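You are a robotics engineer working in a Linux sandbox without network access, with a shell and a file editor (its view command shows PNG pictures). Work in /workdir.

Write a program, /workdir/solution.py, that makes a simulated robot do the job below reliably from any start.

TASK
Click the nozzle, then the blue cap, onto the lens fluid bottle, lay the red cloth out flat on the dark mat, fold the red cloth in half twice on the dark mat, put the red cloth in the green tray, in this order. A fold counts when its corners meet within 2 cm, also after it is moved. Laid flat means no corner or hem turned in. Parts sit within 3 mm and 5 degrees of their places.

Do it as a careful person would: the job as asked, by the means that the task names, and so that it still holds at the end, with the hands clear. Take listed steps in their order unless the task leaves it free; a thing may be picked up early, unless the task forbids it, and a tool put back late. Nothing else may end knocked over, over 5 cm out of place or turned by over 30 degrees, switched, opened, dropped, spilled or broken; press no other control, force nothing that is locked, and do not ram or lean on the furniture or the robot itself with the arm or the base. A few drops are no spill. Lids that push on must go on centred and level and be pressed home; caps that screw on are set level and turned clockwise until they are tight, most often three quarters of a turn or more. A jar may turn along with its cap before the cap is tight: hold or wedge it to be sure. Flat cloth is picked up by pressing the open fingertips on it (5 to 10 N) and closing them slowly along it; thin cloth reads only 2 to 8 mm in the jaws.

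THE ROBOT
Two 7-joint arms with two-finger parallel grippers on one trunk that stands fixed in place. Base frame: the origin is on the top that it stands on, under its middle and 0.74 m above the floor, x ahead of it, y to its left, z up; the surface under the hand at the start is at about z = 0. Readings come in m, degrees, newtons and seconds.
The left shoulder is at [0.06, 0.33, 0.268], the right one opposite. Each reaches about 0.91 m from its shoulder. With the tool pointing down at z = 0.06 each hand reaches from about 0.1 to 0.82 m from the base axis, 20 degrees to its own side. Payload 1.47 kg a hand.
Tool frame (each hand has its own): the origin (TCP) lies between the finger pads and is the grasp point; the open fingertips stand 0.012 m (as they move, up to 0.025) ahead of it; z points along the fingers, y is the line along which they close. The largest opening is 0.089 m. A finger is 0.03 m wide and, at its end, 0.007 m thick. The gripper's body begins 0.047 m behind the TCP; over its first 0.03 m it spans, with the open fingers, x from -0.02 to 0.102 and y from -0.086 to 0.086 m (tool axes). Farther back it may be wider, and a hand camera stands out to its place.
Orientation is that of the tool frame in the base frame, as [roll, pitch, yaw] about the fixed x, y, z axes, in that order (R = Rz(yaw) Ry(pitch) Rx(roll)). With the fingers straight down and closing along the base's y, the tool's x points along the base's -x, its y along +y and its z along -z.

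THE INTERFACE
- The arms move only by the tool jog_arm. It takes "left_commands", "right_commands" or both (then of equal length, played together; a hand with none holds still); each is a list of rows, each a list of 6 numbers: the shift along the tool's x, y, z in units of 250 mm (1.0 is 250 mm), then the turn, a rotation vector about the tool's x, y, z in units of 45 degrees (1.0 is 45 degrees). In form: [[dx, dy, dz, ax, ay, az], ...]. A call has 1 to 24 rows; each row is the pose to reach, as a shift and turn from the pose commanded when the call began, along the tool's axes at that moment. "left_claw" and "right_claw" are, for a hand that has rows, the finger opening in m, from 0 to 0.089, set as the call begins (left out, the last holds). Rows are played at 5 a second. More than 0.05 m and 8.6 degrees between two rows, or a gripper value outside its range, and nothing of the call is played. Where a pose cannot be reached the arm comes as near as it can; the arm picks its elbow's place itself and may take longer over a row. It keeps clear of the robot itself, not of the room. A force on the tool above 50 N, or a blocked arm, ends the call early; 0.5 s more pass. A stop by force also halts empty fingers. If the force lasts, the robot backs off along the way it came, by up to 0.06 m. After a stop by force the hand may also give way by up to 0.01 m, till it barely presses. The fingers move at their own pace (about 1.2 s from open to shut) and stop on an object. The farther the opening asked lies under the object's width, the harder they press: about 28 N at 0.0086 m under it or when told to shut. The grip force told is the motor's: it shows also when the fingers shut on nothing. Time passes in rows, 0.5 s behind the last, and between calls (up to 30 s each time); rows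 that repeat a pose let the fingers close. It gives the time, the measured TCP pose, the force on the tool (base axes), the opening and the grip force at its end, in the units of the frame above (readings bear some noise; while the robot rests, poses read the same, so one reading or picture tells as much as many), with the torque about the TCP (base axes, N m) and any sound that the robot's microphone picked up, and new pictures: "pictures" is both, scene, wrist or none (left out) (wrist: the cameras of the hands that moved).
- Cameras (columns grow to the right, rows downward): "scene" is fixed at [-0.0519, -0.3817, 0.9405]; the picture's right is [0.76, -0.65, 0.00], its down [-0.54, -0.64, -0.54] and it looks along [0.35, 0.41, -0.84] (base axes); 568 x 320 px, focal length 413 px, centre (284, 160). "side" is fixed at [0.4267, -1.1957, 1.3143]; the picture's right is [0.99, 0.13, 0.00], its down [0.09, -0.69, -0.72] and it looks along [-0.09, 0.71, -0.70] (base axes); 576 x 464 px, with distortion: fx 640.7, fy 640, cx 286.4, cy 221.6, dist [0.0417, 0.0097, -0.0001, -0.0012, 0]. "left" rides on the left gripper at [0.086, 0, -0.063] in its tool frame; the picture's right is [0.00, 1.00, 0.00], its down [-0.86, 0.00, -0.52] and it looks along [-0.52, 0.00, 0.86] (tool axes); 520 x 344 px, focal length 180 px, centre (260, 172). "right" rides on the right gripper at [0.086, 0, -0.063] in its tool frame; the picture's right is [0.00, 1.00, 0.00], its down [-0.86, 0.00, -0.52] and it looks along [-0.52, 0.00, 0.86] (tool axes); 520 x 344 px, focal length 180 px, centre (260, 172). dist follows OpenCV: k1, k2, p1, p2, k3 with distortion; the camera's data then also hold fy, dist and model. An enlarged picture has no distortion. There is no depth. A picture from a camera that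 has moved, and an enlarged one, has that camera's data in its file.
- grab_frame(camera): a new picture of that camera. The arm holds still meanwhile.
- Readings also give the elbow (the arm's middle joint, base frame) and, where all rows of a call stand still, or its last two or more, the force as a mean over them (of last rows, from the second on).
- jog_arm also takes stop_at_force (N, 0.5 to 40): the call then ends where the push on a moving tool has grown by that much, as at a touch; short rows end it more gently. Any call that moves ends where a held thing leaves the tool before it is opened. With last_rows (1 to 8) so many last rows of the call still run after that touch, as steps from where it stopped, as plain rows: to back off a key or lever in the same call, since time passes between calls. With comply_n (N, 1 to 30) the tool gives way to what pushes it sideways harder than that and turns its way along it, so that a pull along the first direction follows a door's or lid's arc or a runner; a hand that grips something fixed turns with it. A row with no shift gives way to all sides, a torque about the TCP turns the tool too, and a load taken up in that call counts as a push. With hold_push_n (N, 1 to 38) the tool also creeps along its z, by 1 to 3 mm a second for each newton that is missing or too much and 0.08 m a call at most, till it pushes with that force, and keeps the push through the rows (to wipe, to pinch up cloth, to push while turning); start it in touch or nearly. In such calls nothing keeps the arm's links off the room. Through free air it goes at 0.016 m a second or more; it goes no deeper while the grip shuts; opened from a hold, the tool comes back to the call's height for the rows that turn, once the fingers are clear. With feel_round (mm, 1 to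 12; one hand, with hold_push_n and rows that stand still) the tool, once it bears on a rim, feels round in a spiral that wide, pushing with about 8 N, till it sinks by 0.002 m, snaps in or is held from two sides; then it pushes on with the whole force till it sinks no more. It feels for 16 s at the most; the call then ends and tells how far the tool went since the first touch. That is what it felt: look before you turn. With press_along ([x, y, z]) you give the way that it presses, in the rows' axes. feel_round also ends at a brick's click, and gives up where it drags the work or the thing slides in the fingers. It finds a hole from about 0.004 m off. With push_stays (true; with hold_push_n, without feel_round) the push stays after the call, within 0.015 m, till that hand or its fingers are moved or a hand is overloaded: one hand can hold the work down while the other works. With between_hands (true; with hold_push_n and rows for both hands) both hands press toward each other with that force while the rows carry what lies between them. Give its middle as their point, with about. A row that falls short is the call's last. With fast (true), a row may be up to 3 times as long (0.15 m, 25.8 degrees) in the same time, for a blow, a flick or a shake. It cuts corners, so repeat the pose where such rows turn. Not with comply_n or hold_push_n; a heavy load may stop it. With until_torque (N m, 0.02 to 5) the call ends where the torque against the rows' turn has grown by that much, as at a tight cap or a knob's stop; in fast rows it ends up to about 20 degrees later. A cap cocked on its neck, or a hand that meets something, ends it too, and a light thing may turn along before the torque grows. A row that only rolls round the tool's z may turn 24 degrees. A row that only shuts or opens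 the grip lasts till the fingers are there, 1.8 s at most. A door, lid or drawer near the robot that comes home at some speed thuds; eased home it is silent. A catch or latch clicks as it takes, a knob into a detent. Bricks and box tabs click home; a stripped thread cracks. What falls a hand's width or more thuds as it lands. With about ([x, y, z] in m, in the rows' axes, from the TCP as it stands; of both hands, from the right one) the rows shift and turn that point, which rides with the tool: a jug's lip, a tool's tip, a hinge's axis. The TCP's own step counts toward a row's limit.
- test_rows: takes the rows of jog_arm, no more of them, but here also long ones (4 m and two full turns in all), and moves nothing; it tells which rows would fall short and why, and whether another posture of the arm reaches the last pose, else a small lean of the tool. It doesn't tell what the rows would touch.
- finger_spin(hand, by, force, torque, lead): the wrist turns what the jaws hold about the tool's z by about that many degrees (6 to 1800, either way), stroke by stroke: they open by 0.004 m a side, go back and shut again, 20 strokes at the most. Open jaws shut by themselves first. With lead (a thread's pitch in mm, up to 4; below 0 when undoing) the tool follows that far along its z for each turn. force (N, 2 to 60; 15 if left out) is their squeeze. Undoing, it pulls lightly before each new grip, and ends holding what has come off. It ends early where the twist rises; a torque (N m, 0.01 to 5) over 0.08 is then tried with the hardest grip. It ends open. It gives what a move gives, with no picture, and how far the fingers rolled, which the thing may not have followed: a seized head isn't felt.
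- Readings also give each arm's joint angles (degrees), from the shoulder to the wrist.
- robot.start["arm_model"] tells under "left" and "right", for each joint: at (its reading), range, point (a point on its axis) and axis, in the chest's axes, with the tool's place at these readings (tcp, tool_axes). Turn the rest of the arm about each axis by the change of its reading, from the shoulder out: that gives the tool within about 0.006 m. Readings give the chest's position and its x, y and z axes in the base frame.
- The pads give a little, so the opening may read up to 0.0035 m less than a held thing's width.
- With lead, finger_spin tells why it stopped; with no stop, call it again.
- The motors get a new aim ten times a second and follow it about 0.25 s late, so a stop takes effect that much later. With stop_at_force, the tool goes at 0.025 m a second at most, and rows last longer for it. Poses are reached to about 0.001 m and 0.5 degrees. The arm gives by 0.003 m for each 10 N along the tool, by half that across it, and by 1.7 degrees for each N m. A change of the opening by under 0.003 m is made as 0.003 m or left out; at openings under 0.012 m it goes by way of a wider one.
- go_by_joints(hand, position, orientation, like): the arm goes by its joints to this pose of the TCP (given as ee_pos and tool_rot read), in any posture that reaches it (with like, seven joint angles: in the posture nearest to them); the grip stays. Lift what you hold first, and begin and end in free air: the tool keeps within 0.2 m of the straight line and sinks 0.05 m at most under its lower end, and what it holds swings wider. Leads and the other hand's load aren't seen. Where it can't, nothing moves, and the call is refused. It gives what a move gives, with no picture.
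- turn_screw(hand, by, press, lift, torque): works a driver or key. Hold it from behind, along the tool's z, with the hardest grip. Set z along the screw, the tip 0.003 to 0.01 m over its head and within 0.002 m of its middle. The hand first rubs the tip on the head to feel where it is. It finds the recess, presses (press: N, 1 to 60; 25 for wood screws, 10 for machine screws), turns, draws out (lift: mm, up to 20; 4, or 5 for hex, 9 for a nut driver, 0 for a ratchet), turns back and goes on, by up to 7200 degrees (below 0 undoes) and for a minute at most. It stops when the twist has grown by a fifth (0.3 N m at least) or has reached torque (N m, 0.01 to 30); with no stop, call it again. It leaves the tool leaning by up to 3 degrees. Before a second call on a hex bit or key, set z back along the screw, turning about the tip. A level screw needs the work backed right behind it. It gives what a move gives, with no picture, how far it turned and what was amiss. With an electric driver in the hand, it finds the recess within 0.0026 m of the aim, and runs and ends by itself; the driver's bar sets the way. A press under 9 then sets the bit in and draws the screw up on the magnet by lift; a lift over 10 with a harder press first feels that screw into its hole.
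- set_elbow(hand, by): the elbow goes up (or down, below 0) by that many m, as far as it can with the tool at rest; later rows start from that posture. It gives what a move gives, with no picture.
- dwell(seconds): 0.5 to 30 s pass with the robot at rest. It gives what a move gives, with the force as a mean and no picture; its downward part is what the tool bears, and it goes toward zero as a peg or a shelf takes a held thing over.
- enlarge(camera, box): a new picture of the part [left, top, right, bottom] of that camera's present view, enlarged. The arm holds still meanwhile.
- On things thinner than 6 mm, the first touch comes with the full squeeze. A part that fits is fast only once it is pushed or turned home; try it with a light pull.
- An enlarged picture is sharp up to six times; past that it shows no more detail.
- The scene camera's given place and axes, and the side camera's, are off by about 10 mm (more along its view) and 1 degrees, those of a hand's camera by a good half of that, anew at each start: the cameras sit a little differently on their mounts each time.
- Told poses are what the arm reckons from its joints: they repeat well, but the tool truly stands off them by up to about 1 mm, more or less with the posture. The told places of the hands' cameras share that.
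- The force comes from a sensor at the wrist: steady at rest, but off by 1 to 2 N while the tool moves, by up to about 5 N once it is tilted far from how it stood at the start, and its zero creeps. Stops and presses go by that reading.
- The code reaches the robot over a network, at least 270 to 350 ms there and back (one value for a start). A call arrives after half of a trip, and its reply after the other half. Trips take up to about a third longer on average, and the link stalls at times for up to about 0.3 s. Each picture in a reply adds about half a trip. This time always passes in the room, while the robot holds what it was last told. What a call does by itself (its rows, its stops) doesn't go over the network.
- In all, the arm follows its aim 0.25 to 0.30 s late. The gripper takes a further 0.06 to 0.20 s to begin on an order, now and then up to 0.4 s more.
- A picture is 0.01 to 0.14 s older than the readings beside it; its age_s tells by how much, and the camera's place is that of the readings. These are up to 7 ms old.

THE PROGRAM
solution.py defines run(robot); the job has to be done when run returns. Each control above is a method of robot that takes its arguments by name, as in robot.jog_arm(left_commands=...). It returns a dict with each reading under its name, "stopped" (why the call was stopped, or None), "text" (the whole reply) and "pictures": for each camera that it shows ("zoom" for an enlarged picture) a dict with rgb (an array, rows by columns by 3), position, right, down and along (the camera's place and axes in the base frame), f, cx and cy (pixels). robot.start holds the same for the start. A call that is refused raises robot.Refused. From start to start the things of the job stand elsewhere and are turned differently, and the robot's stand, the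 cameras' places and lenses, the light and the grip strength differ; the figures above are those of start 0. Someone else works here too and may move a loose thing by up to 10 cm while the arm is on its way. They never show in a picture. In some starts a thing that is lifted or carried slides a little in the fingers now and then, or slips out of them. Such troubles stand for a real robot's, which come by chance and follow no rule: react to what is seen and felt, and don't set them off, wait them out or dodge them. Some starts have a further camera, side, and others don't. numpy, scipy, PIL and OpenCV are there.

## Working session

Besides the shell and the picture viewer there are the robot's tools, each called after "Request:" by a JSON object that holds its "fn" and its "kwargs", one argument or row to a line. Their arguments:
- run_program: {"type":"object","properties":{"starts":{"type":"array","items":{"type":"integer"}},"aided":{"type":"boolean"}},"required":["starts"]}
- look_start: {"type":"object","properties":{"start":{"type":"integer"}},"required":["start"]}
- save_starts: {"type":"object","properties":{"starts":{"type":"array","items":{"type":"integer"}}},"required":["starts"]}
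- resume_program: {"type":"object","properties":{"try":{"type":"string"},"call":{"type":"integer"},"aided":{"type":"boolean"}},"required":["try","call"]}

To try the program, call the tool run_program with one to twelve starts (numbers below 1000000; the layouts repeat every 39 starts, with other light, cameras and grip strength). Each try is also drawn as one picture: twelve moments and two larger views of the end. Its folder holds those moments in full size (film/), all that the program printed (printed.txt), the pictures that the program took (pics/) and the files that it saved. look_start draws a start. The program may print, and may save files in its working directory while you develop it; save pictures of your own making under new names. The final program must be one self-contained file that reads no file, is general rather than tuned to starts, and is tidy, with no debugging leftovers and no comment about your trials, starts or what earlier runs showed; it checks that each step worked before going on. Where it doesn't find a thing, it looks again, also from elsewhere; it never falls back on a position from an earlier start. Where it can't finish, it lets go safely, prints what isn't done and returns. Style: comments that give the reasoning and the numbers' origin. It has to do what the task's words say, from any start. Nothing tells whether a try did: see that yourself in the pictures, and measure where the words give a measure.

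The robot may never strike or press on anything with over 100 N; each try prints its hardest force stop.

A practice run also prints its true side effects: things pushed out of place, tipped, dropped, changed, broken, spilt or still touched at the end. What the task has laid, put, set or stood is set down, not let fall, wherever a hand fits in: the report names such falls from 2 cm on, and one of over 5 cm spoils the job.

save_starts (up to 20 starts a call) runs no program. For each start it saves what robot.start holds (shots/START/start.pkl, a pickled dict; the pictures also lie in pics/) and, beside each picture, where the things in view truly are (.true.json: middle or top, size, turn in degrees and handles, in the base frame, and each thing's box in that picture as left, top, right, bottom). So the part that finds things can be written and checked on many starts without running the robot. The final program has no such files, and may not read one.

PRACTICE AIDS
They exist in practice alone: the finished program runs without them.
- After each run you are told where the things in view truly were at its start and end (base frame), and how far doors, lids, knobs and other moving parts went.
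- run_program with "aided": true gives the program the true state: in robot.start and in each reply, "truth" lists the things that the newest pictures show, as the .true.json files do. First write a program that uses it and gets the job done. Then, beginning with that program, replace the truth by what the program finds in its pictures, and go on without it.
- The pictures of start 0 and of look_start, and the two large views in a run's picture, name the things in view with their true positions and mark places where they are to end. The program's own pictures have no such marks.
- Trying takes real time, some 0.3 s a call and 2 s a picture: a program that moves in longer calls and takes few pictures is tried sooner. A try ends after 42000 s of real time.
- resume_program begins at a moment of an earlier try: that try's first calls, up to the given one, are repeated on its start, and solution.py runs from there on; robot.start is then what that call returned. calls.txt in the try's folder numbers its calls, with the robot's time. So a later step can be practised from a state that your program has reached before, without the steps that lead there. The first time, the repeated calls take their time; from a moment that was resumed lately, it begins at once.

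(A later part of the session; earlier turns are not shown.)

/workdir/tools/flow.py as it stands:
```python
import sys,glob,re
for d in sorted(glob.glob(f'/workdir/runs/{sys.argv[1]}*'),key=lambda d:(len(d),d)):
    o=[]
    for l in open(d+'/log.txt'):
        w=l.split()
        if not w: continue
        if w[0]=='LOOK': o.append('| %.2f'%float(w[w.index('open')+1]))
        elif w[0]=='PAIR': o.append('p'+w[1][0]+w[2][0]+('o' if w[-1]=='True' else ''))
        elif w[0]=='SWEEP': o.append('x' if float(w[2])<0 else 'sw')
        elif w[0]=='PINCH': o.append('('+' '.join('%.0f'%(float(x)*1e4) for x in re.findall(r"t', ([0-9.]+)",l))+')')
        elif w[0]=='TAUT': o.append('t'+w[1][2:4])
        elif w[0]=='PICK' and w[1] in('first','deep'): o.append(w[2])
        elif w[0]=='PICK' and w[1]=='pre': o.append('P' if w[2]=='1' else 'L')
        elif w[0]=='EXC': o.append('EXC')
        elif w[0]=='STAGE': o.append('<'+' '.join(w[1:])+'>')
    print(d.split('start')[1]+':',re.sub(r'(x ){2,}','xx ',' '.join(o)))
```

```bash
cd /workdir && cat dev/fold.py dev/devtools.py dev/aid.py dev/aid2.py dev/r8.py dev/res.py
```

```text
class Folder(ClothWork):
    """Folds the flat cloth twice and takes it to the tray.

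    Each fold pinches the middle line at both ends and lifts it: the halves then hang face to face,
    corner on corner, and are drawn down onto the mat together.
    """

    def fold_path(self, poses, ridge, end, low=0.034):
        """Two-hand poses that lift a pinched ridge, turn it to an azimuth and lay it down at `end`."""
        way, turn, middle = heading(ridge - 90), wrap(ridge - bearing(poses)), midpoint(poses)
        hang = [carried(poses, middle + (end - way * 0.235 - middle) * t, 0.20, turn * t) for t in np.linspace(0, 1, 4)]
        # Pairs of the distance before the ridge's last place and the height of the TCP.
        lay = ((0.235, 0.19), (0.225, 0.16), (0.16, 0.14), (0.03, low + 0.016), (0.015, low))
        return hang, [carried(poses, end - way * before, z, turn) for before, z in lay]

    def lay_fold(self, poses, ridge, end, low):
        bench, way = self.bench, heading(ridge - 90)
        hang, lay = self.fold_path(poses, ridge, end, low)
        bench.move(by_hand(hang + lay[:1]), speed=0.1, turn=25, rest=3)
        offsets(self, "hung", way)  #DEV
        for n in range(LAYS):
            if n:
                bench.move(by_hand([carried(lay[-1], end - way * 0.10, 0.12), carried(lay[-1], end - way * 0.16, 0.19), lay[0]]), speed=0.15, rest=2)
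            bench.move(by_hand(lay[1:]), speed=0.12, rest=1)
            offsets(self, "laid%d" % n, way)  #DEV
        # Going on a little with the jaws ajar, the rear finger brushes the ridge down.
        bench.stay(HANDS, 2, claw=0.022)
        bench.move(by_hand([carried(lay[-1], end + way * 0.015, low + 0.004), carried(lay[-1], end + way * 0.02, CLEAR)]), speed=0.08)
        offsets(self, "released", way)  #DEV
        self.room.things["cloth"] = end - way * SIDE / 4
        return way

    def strip_places(self):
        """Ridge azimuths and places for the first fold that keep the strip on the mat and free, best first."""
        mat, places = self.room.mat, []
        # The strip is left aslant, so that for the second fold the hands stand side by side.
        for ridge in (105, 115, 125, 133):
            for middle in mat.middle + np.mgrid[-0.04:0.09:0.02, -0.09:0.08:0.02].reshape(2, -1).T:
                strip = Rectangle(middle, ridge, (SIDE, SIDE / 2))
                rim = np.linspace(strip.corners(), np.roll(strip.corners(), 1, axis=0), 6)
                if mat.outside(rim).max() < -0.015 and self.room.tray.outside(rim).min() > 0.025 \
                        and strip.outside(self.room.things["bottle"]) > 0.06:
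                    places.append((dist(middle, (0.41, 0.14)) + abs(ridge - 125) / 300, ridge, middle))
        return [(ridge, middle + heading(ridge - 90) * SIDE / 4) for _, ridge, middle in sorted(places, key=lambda p: p[0])]

    def plan_strip(self, shape, bias):
        """Grips, ridge azimuth and place for the first fold, or None."""
        grips = []
        for side in range(4):
            start, end = shape.lane(side, 0.5)
            across = unit(end - start)
            first, last = shape.span(start, end)
            ends = [start + across * run + left_of(across) * bias for run in (last - 0.015, first + 0.015)]
            for flips in ((0, 180), (180, 180), (0, 0), (180, 0)):
                poses = {hand: astride(hand, xy, azimuth(across) + flip) for hand, xy, flip in zip(HANDS, ends, flips)}
                if abs(wrap(azimuth(across) - 115)) < 70 and self.grip_room(poses) > 0.002:
                    grips.append(poses)
        for ridge, end in self.strip_places():
            for poses in sorted(grips, key=lambda poses: abs(wrap(bearing(poses) - ridge))):
                hang, lay = self.fold_path(poses, ridge, end)
                if self.path_room([lay[-1], lay[0], lay[2], hang[0]]) > 0.004:
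                    return poses, ridge, end
        return None

    def fold_once(self, shape):
        """Fold the flat cloth to a strip; returns the direction of its closed edge, or None."""
        plan = self.plan_strip(shape, V.pick("bias1", (0.0, 0.004)))
        if plan is None:
            return None
        poses, ridge, end = plan
        LOG("FOLD1", ridge, end, round(bearing(poses))); sort_corners(self, shape, poses)  #DEV
        mark(self, [p.xy for p in poses.values()], "fold1")  #DEV
        if len(self.gather(poses, *V.pick("grip1", ((0.05, 0.03), (0.064, 0.035))))) < 2:
            self.unpinch(HANDS)
            return None
        self.bench.move(carried(poses, midpoint(poses), 0.10), speed=0.1, rest=1)
        return self.lay_fold(carried(poses, midpoint(poses), 0.10, wider=0.003), ridge, end, 0.034)

    def plan_packet(self, poses):
        """Ridge azimuth and place for the second fold, so that the packet faces a free way to the tray."""
        mat, tray, options = self.room.mat, self.room.tray, []
        for ridge in range(-10, 50, 5):
            way = heading(ridge - 90)
            for middle in mat.middle + np.mgrid[-0.10:0.14:0.03, -0.15:0.12:0.03].reshape(2, -1).T:
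                packet = Rectangle(middle, ridge, (SIDE / 2, SIDE / 2))
                end, course = middle + way * SIDE / 4, azimuth(tray.middle - middle)
                route = np.linspace(middle - way * 0.12, tray.middle, 12)
                if mat.outside(packet.corners()).max() > -0.015 or tray.outside(end) < 0.09 or mat.outside(route[0]) > 0:
                    continue
                near = np.linalg.norm(route - self.room.things["bottle"], axis=1).min()
                cost = abs(wrap(course - azimuth(way))) + 0.5 * abs(wrap(course - tray.yaw, 90)) \
                    + 40 * dist(middle, tray.middle) + 2000 * max(0, 0.14 - near) + 1.3 * max(0, 25 - ridge)
                options.append((cost, ridge, end))
        for cost, ridge, end in sorted(options, key=lambda option: option[0]):
            hang, lay = self.fold_path(poses, ridge, end)
            if self.path_room(lay[::2] + hang) > 0.002:
                LOG("PACKET cost %.0f" % cost, ridge, end, "turn %.0f" % wrap(azimuth(tray.middle - end) - ridge + 90))  #DEV
                return ridge, end
        return None

    def fold_again(self, shape, closed):
        """Fold the strip to a packet; returns the direction of the new closed edge, or None."""
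        start, end = max((shape.lane(side, 0.5) for side in range(4)), key=lambda lane: unit(lane[1] - lane[0]) @ closed)
        across = unit(end - start)
        first, last = shape.span(start, end)
        start = start + left_of(across) * V.pick("bias2", (0.0, 0.004))
        inside, options = V.pick("inside", (0.016, 0.022)), []
        for lean, flip in np.ndindex(6, 2):
            # The hands stand only 0.11 m apart, so they lean away from each other.
            poses = {"left": astride("left", start + across * (last - 0.015), azimuth(across), -across * (4 + 4 * lean)),
                     "right": astride("right", start + across * (first + inside), azimuth(across) + 180 * flip, across * (1 + lean))}
            room = self.grip_room(poses)
            options.append((min(room, 0.008) - lean / 1000 + flip / 2000, room, poses))
        _, room, poses = max(options, key=lambda option: option[0])
        plan = self.plan_packet(poses)
        LOG("FOLD2", "room %.3f" % room, "lean", [p.lean.round() for p in poses.values()], "ridge %.0f" % azimuth(across), "width %.3f" % (last - first)); sort_corners(self, shape, poses)  #DEV
        if room < -0.003 or plan is None:
            return None
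        mark(self, [p.xy for p in poses.values()], "fold2")  #DEV
        if len(self.gather(poses, V.pick("op2", (0.06, 0.069)), V.pick("draw2", (0.028, 0.038)))) < 2:
            self.unpinch(HANDS)
            return None
        self.bench.move(carried(poses, midpoint(poses), 0.085), speed=0.08, rest=1)
        offsets(self, "tent", -left_of(across)); keep(self, "right", "tent")  #DEV
        return self.lay_fold(poses, *plan, 0.04)

    def tray_path(self, grip, front, length):
        """Poses that draw a packet, held at its front and so long behind the grip, low over the tray's rim."""
        tray, way = self.room.tray, unit(self.room.tray.middle - grip.xy)
        turn, path = wrap(azimuth(way) - azimuth(front)), []
        for xy in np.linspace(grip.xy, tray.middle + way * (length / 2 - 0.008), 16)[1:]:
            # Lower than 0.08 m the packet snags on the rim and takes the light tray along.
            run, coming = dist(xy, grip.xy), (xy - tray.middle) @ way < 0
            z = min(0.05 + run * 0.6, np.interp(tray.outside(xy), (-0.1, -0.04), (0.05, 0.10)) if coming else 0.05)
            path.append(self.room.off_wall("right", Pose(xy, z, grip.yaw + turn * (1 - np.exp(-run / 0.1)))))
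        return path[:-1] + [path[-1].but(z=0.042)], way

    def to_tray(self, shape, front):
        """Take the packet by the middle of its closed edge and draw it into the tray."""
        bench, hand = self.bench, "right"
        back, edge = max((shape.lane(side, 0.5) for side in range(4)), key=lambda lane: unit(lane[1] - lane[0]) @ front)
        front = unit(edge - back)
        first, last = shape.span(back, edge)
        # One finger stands on the mat, so that all four layers are caught.
        opening, options = 0.045, []
        for turn in (90, -90):
            pose = astride(hand, back + front * (last - 0.0165), azimuth(front) + turn, -front * 6)
            shut = pose.but(xy=pose.xy - front * (opening - 0.0055) / 2)
            path, way = self.tray_path(shut, front, (shut.xy - back) @ front - first)
            options.append((min(self.room.margin({hand: step}) for step in [pose] + path), pose, shut, path, way))
        room, pose, shut, path, way = max(options, key=lambda option: option[0])
        mark(self, [pose.xy], "tray"); LOG("TRAY room %.3f" % room)  #DEV
        self.hover({hand: pose})
        self.set_on({hand: pose}, opening, 0.018)
        bench.stay([hand], 3, hold_push_n=7)
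        # The inner finger stays where it is, so the layers don't slide on each other.
        for share in (0.25, 0.5, 0.75, 1.0):
            bench.move({hand: pose.toward(shut, share).but(z=bench.aim[hand].z)},
                       rest=1, hold_push_n=7, claw=opening - share * (opening - 0.0055))
        if not self.shut([hand]):
            self.unpinch([hand])
            return False
        offsets(self, "edge", front)  #DEV
        bench.move({hand: path}, speed=0.06, rest=1)
        offsets(self, "in", way)  #DEV
        bench.stay([hand], 2, claw=0.022)
        clear = path[-1].but(xy=path[-1].xy + way * 0.015, z=0.05)
        bench.move({hand: [self.room.off_wall(hand, step) for step in (clear, clear.but(z=CLEAR))]}, speed=0.1)
        offsets(self, "left", way)  #DEV
        self.room.things["cloth"] = self.room.tray.middle
        return True

# ---------------------------------------------------------------- dev only
import time, json, pickle, traceback
np.set_printoptions(precision=4, suppress=True, linewidth=200)
_LOG=open('log.txt','w'); _T0=time.time()
def LOG(*a): print(*a,file=_LOG,flush=True)
def extra(r):
    return ' / '.join(l for l in r['text'].split('\n') if not l.startswith(('time','left_','right_','chest')) and 'joints allow' not in l)
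class Spy:
    """wraps robot: logs each call, keeps truth"""
    def __init__(s,robot):
        s._r=robot; s.start=robot.start; s.Refused=robot.Refused; s.truth={}; s.n=0; s._t(robot.start)
    def _t(s,r):
        for t in r.get('truth') or []: s.truth[t['name']]=t
    def __getattr__(s,name):
        f=getattr(s._r,name)
        def g(**kw):
            r=f(**kw); s._t(r); s.n+=1
            if name in ('jog_arm','go_by_joints','dwell','set_elbow'):
                hs=[h for h in HANDS if h+'_commands' in kw or kw.get('hand')==h] or HANDS
                o={k:v for k,v in kw.items() if not k.endswith('commands') and k not in ('like','orientation','position')}
                LOG(f"  #{s.n} {name} t{r['time']} real{time.time()-_T0:.0f}",o,*[f"| {h[0]} n{len(kw.get(h+'_commands',[]))} {r[h+'_ee_pos']} F{r[h+'_contact_force']} w{r[h+'_grip_width']} g{r[h+'_grasp_force']} J{[round(j) for j in r[h+'_joint angles']]}" for h in hs],extra(r)[:260])
            return r
        return g
def truecloth(a,tag=''):
    a.note(a.robot.grab_frame(camera='scene')) if 'red cloth' not in a.robot.truth or tag!='nopic' else None
    t=a.robot.truth['red cloth']; LOG(tag,'CLOTH',t['own_corners'],'open',t['lies_open'],'top',t['top_z']); return np.array(t['own_corners'])
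def project(pic,P):
    d=np.asarray(P,float)-pic['position']; z=d@pic['along']
    return np.stack([pic['cx']+pic['f']*(d@pic['right'])/z, pic['cy']+pic['f']*(d@pic['down'])/z],-1)
def snap(a,cam,P=None,zoom=1,name=None):
    pic=a.note(a.robot.grab_frame(camera=cam))['pictures'][cam]
    if P is not None:
        u,v=project(pic,P); H,W=pic['rgb'].shape[:2]; w,h=W/zoom,H/zoom
        l=np.clip(u-w/2,0,W-w); t=np.clip(v-h/2,0,H-h)
        pic=a.robot.enlarge(camera=cam,box=[int(l),int(t),int(l+w),int(t+h)])['pictures']['zoom']
    if name: cv2.imwrite(f'v_{name}.png',pic['rgb'][:,:,::-1])
    return pic
def variant(robot):
    return int(abs(robot.start['right_ee_pos'][0]*1e4+robot.start['left_ee_pos'][1]*1e4))

class Var:
    def __init__(s): s.rng=np.random.default_rng(0); s.now={}
    def pick(s,name,opts):
        v=opts[int(s.rng.integers(len(opts)))]; s.now[name]=v; LOG('PICK',name,v); return v
V=Var(); DATA=[]; COUNT=[0]
def spread_of(C): return max(dist(a,b) for a in C for b in C)
def truth(w,tag,shot=False):
    b=w.bench; pic=b.note(b.robot.grab_frame(camera='scene'))['pictures']['scene']; t=b.robot.truth['red cloth']; C=np.array(t['own_corners'])
    if shot:
        u,v=project(pic,(C.mean(0)+b.aim['right'].p)/2); l=np.clip(u-130,0,568-260); tp=np.clip(v-73,0,320-146)
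        z=b.robot.enlarge(camera='scene',box=[int(l),int(tp),int(l+260),int(tp+146)])['pictures']['zoom']; cv2.imwrite(f's_{COUNT[0]:02d}_{tag}.jpg',z['rgb'][:,:,::-1])
    LOG('TRUTH',tag,C.tolist(),'open',t['lies_open'],'top',t['top_z'],'d',[round(dist(C[i],C[j])*1000) for i,j in ((0,1),(1,2),(2,3),(3,0),(0,2),(1,3))]); return C
def keep(w,hand,tag):
    b=w.bench; pic=b.picture(hand); DATA.append(dict(tag=tag,n=COUNT[0],pic=pic.data,mount=b.mounts[hand],truth=b.robot.truth['red cloth'],hand=hand,aim={h:(p.p,p.yaw,p.lean) for h,p in b.aim.items()}))
def label(w,sh,pic,hand,tag):
    b=w.bench; t=b.robot.truth['red cloth']; C=np.array(t['own_corners']); COUNT[0]+=1
    for tip in sh.tips:
        d=np.linalg.norm(C[:,:2]-tip.xy,axis=1); tip.k=int(np.argmin(d)) if d.min()<0.011 else None; tip.high=tip.k is not None and C[tip.k,2]>0.004
    LOG('LOOK',COUNT[0],tag,'call',b.robot.n,'t',b.reading['time'],'area %.3f'%(sh.area/SIDE**2),'open',t['lies_open'],'top',t['top_z'],'sides',(sh.sides*1000).round(),'miss',(sh.missing*1000).round(),'d',[round(dist(C[i],C[j])*1000) for i,j in ((0,1),(1,2),(2,3),(3,0),(0,2),(1,3))],[(tp.k,round(tp.angle)) for tp in sh.tips])
    DATA.append(dict(tag=tag,n=COUNT[0],pic=pic.data,mount=b.mounts[hand],truth=t,mid=sh.middle)); pickle.dump(DATA,open('data.pkl','wb'))
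    im=np.ascontiguousarray(np.clip(sh.plan.rgb,0,255).astype(np.uint8)[::-1,:,::-1]); w=V; w.im=im; w.plan=sh.plan; w.name=f'v_{COUNT[0]:02d}{tag}.jpg'; sh.C=C
    for q in C: x,y=sh.plan.cell(q[:2]).astype(int); cv2.circle(im,(x,len(im)-1-y),3,(0,255,255),-1)
    cv2.putText(im,'%.2f'%t['lies_open'],(420,40),0,1.1,(255,255,255),2); cv2.imwrite(w.name,im)
def mark(w,pts,note=''):
    w=V
    for p in pts: x,y=w.plan.cell(p).astype(int); cv2.circle(w.im,(x,len(w.im)-1-y),8,(255,255,0),2)
    cv2.putText(w.im,note,(10,505),0,1.1,(255,255,255),2); cv2.imwrite(w.name,w.im)
def setup(robot):
    b=Bench(Spy(robot)); T=b.robot.truth; V.rng=np.random.default_rng(variant(robot)); pics=[]
    b.park('left')
    for h,xy,z,yaw in (('right',(0.36,0.0),0.36,-80),('right',(0.26,-0.03),0.40,10),('right',(0.28,0.03),0.42,100),('left',(0.38,0.18),0.45,0),('left',(0.36,0.12),0.36,-100),('left',(0.38,0.25),0.40,90)):
        pics.append((h,b.look(h,xy,z,yaw).data))
    mat=find_mat([Picture(p) for _,p in pics]); b.mounts,mat,res,_=calibrate(pics,mat); r=b.room
    r.mat=mat; r.tray=Rectangle(T['green tray']['centre'][:2],T['green tray']['yaw'],(0.222,0.222)); r.things['bottle']=np.array(T['lens fluid bottle']['centre'][:2]); r.things['cloth']=np.array(T['red cloth']['centre'][:2])
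    b.parking['left']=Pose((0.26,max(0.48,mat.middle[1]+0.36)),0.28,10)
    pickle.dump((b.mounts,mat.middle,mat.yaw,mat.size),open('calib.pkl','wb')); return b
ORDER=[None]
def true_now(w):
    b=w.bench; b.note(b.robot.grab_frame(camera='scene')); return b.robot.truth['red cloth']
def sort_corners(w,sh,poses):
    u=heading(bearing(poses)); e=-left_of(u); C=sh.C[:,:2]-midpoint(poses)
    if np.ptp(C@u)>0.2: ORDER[0]=sorted(range(4),key=lambda k:(C[k]@u<0,C[k]@e<0)); ORDER[1:]=[1]   # frontL backL frontR backR
    else:
        bottom=(ORDER[0][0],ORDER[0][2]); ORDER[0]=sorted(range(4),key=lambda k:(C[k]@e<0,(k not in bottom)==(C[k]@e>0))); ORDER[1:]=[2]  # outer front, inner front, ...
    LOG('OFF before',ORDER[1],'e',(C[ORDER[0]]@e*1000).round().tolist(),'u',(C[ORDER[0]]@u*1000).round().tolist())
def offsets(w,tag,way):
    t=true_now(w); C=np.array(t['own_corners'])[ORDER[0]]; b=w.bench; P=C[:,:2]-(b.aim['right'].xy if tag in('edge','in','left') else midpoint(b.aim))
    sp=spread_of(C) if ORDER[1]==2 else max(dist(C[0],C[1]),dist(C[2],C[3]))
    LOG('OFF',tag,ORDER[1],'e',(P@way*1000).round().tolist(),'u',(P@left_of(way)*1000).round().tolist(),'z',(C[:,2]*1000).round().tolist(),'top',t['top_z'],'spread',round(sp*1000))
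FIRST=[None]
def first_pairs(w,sh,pairs):
    if FIRST[0] is None or w.room.mat.outside(sh.middle)<0: return pairs
    a=min(sh.tips,key=lambda t:dist(t.xy,sh.C[3,:2])); LOG('C3',round(a.angle),round(a.chance,2)); a.chance=max(a.chance,0.5); n=len(sh.line)
    A=min(sh.tips,key=lambda t:dist(t.xy,sh.C[2,:2]+(0.012,0)))
    B=max([t for t in sh.tips if (t.index-a.index)%n<150] ,key=lambda t:t.xy[1])
    def hem(L):
        k=next((k for k in range(140) if dist(sh.line[(a.index+k)%n],a.xy)>L),100); t=Tip(sh,(a.index+k)%n); t.k='h'; t.angle=180; return t
    o={'A':[A],'B':[B],'C':[hem(L) for L in (0.17,0.15,0.19)]}
    order=[FIRST[0]]+[k for k in 'CAB' if k!=FIRST[0]]; out=[]
    for k in order:
        for t in o[k]:
            if t is not a: t.k=k; out.append((9-len(out),a,t))
    return out
def run(robot):
    global DEEP
    b=setup(robot); fl=Flattener(b); fo=Folder(b); LOG('PLACE',fl.place); DEEP=V.pick('deep',(0.032,0.045)); out=[]; FIRST[0]=V.pick('first','ABC')
    for cycle in range(CYCLES):
        if time.time()-_T0>LIMIT: break
        try:
            n0=COUNT[0]; sh=fl.lay_flat(); LOG('STAGE flat',COUNT[0]-n0); out.append('flat%d'%(COUNT[0]-n0))
            closed=fo.fold_once(sh)
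            if closed is None: LOG('STAGE fold1 none'); out.append('none1'); fl.fetch(fl.view(tag='x')); continue
            sh=fo.view(tag='strip'); LOG('STAGE fold1')
            if not (0.115<sh.sides.min() and np.sort(sh.sides)[1]<0.17 and np.sort(sh.sides)[2]>0.26): out.append('badstrip'); continue
            front=fo.fold_again(sh,closed)
            if front is None: LOG('STAGE fold2 none'); out.append('none2'); continue
            sh=fo.view(tag='packet'); LOG('STAGE fold2 spread %.0f'%(1000*spread_of(sh.C))); out.append('P%.0f'%(1000*spread_of(sh.C)))
            if sh.sides.max()>0.19: continue
            ok=fo.to_tray(sh,front)
            sh=fo.view(tag='tray'); T=b.robot.truth['green tray']; LOG('STAGE tray',ok,'spread %.0f'%(1000*spread_of(sh.C)),'traymoved %.3f'%dist(T['centre'][:2],b.room.tray.middle)); out.append('T%.0f'%(1000*spread_of(sh.C)))
            b.room.tray=Rectangle(T['centre'][:2],T['yaw'],(0.222,0.222))
        except (Failed,robot.Refused) as e: LOG('EXC',repr(e)[:300]); out.append('EXC'); break
        except Exception: LOG('EXC',traceback.format_exc()); out.append('BUG'); break
    print(*out)
CYCLES=2; LIMIT=800; ROUNDS=9; LAYS=2

import glob,os
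def resume(robot):
    t=robot.start['time']; run=None
    for d in sorted(glob.glob('/workdir/runs/'+RESUME+'*')):
        if os.path.exists(d+'/calib.pkl') and any(abs(float(l.split()[1])-t)<5 and int(l.split()[0])==CALLS.get(d.split('start')[-1]) for l in open(d+'/calls.txt') if l[0].isdigit()): run=d
    b=Bench(Spy(robot)); b.mounts,mid,yaw,size=pickle.load(open(run+'/calib.pkl','rb')); r=b.room; r.mat=Rectangle(mid,yaw,size)
    b.note(b.robot.grab_frame(camera='scene')); T=b.robot.truth
    s=int(run.split('start')[-1])%39
    for f in glob.glob(f'/workdir/shots/{s}/pics/*.true.json'):
        for q in json.load(open(f))['things']: T.setdefault(q['name'],q)
    r.tray=Rectangle(T['green tray']['centre'][:2],T['green tray']['yaw'],(0.222,0.222)); r.things['bottle']=np.array(T['lens fluid bottle']['centre'][:2]); r.things['cloth']=np.array(T['red cloth']['centre'][:2])
    b.parking['left']=Pose((0.26,max(0.48,mid[1]+0.36)),0.28,10); V.rng=np.random.default_rng(time.time_ns()%10**9); LOG('RESUMED',run); return b
def own(w,tag,hands=HANDS,zoom=True):
    b=w.bench
    for h in hands:
        pic=b.picture(h)
        DATA.append(dict(tag=tag,n=COUNT[0],pic=pic.data,mount=b.mounts[h],truth=b.robot.truth['red cloth'],hand=h,aim={k:(p.p,p.yaw,p.lean) for k,p in b.aim.items()}))
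        im=b.robot.enlarge(camera=h,box=[160,170,360,302])['pictures']['zoom']['rgb'] if zoom else pic.rgb
        SHOT[0]+=1; cv2.imwrite(f'o_{SHOT[0]:02d}{tag}_{h[0]}.jpg',im[:,:,::-1])
SHOT=[0]
```

```bash
cd /workdir && python3 tools/flow.py 034; cat tools/seq.py; ls runs | grep 034
```

```text
0: 0.032 B | 0.31 p3B P (36 0) (86) t33 | 0.35 p02 P (29 25) t27 | 0.47 p30 L (32 22) t25 | 0.77 p30 L (32 22) t25 | 0.77 p32 L (22 22) t25 | 0.93 p23 P (22 22) t26 | 0.94 pN2 P (22 14) t25 | 0.84 xx sw | 0.87 p32 P (11 22) t25 EXC
2: 0.045 C | 0.29 p3A L (25 0) (55) t14 | 0.59 p0N L (21 21) t19 | 0.72 pN0 P (21 15) t20 | 0.87 xx sw | 0.89 xx sw | 0.91 x sw | 0.16 L (15) | 0.30 pNN L (36 36) t23 | 0.30 pN2 L (15 29) t31 EXC
4: 0.045 C | 0.28 p3C L (36 21) t14 | 0.31 p32 L (21 15) t22 | 0.70 p12 L (21 21) t27 | 0.94 sw | 0.97 sw | 0.97 sw | 0.98 sw | 0.99 <flat 8> (21 21) | 0.51 <fold1> (36 36) | 0.27 <fold2 spread 20> (108) | 0.27 <tray True spread 15 traymoved 0.000>
7: 0.045 B | 0.31 p3B L (23 21) t17 | 0.58 p32 L (21 21) t26 | 0.95 x sw | 0.97 sw | 0.97 <flat 5> (21 21) | 0.51 <fold1> (104 31) | 0.29 <fold2 spread 54> (21) | 0.30 <tray True spread 55 traymoved 0.000>
9: 0.045 B | 0.32 p3B P (53 20) t21 | 0.57 p32 P (20 20) t26 | 0.94 sw | 0.96 sw | 0.95 sw | 0.95 sw | 0.96 sw sw | 0.96 sw | 0.99 sw EXC
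11: 0.045 B | 0.31 p3B P (45 19) t19 | 0.59 p32 L (19 19) t27 | 0.96 sw | 0.97 <flat 4> (13 16) | 0.46 <fold1> (26 45) | 0.24 <fold2 spread 45> (29) | 0.25 <tray True spread 48 traymoved 0.000>
12: 0.045 C | 0.30 p3A P (0 21) (0) | 0.35 p3C P (23 16) t11 | 0.22 pN2 L (36 21) t18 | 0.27 p0N P (21 112) t31 | 0.40 p10 P (31 23) t22 | 0.43 p1N P (21 29) t21 | 0.48 p03 P (21 21) t25 | 0.81 xx sw | 0.83 xx sw EXC
14: 0.032 C | 0.31 p3C L (35 19) t16 | 0.52 p32 P (19 19) t27 | 0.94 sw | 0.95 sw | 0.96 <flat 5> (0 19) <fold1 none> | 0.88 P (19) | 0.50 pN1 L (19 24) t28 | 0.72 p2N P (19 29) t23 | 0.88 x sw | 0.90 xx sw | 0.90 xx sw | 0.90 p12 P (19 19) t27 | 0.92 x sw | 0.91 xx sw | 0.91 sw EXC
16: 0.045 B | 0.33 p3B P (28 19) t21 | 0.60 pN2 P (15 19) t21 | 0.84 p30 L (19 19) t26 | 0.93 sw | 0.94 sw | 0.95 sw | 0.96 <flat 7> (19 19) | 0.53 <fold1> (28 109) | 0.28 <fold2 spread 23> (112) | 0.28 <tray True spread 34 traymoved 0.000>
19: 0.045 B | 0.31 p3B P (36 19) t17 | 0.45 p31 P (19 19) t33 | 0.47 p12 P (24 19) t23 | 0.71 p32 P (19 19) t26 | 0.95 x sw | 0.95 sw | 0.95 sw | 0.95 sw | 0.96 p01o L (19 19) t27 EXC
22: 0.032 B | 0.28 p3B P (40 20) t23 | 0.63 p32 P (20 20) t27 | 0.96 sw | 0.98 sw | 0.96 sw | 0.94 sw | 0.95 p23o P (20 20) t27 | 0.82 xx sw | 0.83 xx sw EXC
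26: 0.045 C | 0.31 p3C P (31 19) t16 | 0.42 p32 P (19 19) t26 | 0.93 sw | 0.95 sw | 0.95 sw | 0.95 sw | 0.96 <flat 7> (19 19) | 0.52 <fold1> (29 113) | 0.29 <fold2 spread 77> (29) | 0.28 <tray True spread 69 traymoved 0.000>
import sys,glob,cv2,os,numpy as np
# seq.py run pattern width cols [starts]: wrapped rows per start
w=int(sys.argv[3]); cols=int(sys.argv[4]); only=sys.argv[5].split(',') if len(sys.argv)>5 else None; rows=[]
for d in sorted(glob.glob(f'/workdir/runs/{sys.argv[1]}*'),key=lambda d:(len(d),d)):
    s=d.split('start')[-1]
    if only and s not in only: continue
    r=[]
    for f in sorted(sum((glob.glob(d+'/'+p) for p in sys.argv[2].split(',')),[]),key=lambda f:(os.path.basename(f)[2:4],os.path.getmtime(f)))[:int(os.environ.get('N',99))]:
        im=cv2.imread(f); im=cv2.resize(im,(w,w*im.shape[0]//im.shape[1]),interpolation=cv2.INTER_AREA)
        cv2.putText(im,s+' '+os.path.basename(f)[2:-4],(4,14),0,0.42,(0,255,255),1); r.append(im)
    for i in range(0,len(r),cols):
        q=r[i:i+cols]; h=max(x.shape[0] for x in q); rows.append(np.hstack([np.pad(x,((0,h-x.shape[0]),(0,0),(0,0))) for x in q]))
W=max(r.shape[1] for r in rows)
cv2.imwrite('/workdir/views/s.png',np.vstack([np.pad(r,((0,0),(0,W-r.shape[1]),(0,0))) for r in rows]))
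034_start0
034_start11
034_start12
034_start14
034_start16
034_start19
034_start2
034_start22
034_start26
034_start4
034_start7
034_start9
```

```bash
cd /workdir && python3 tools/seq.py 034 'v_*' 200 10 4,7,9,11,16,26 && cp views/s.png views/a.png && python3 tools/seq.py 034 'v_*' 200 10 0,2,12,14,19,22 && cp views/s.png views/b.png
```

```text
(no output)
```

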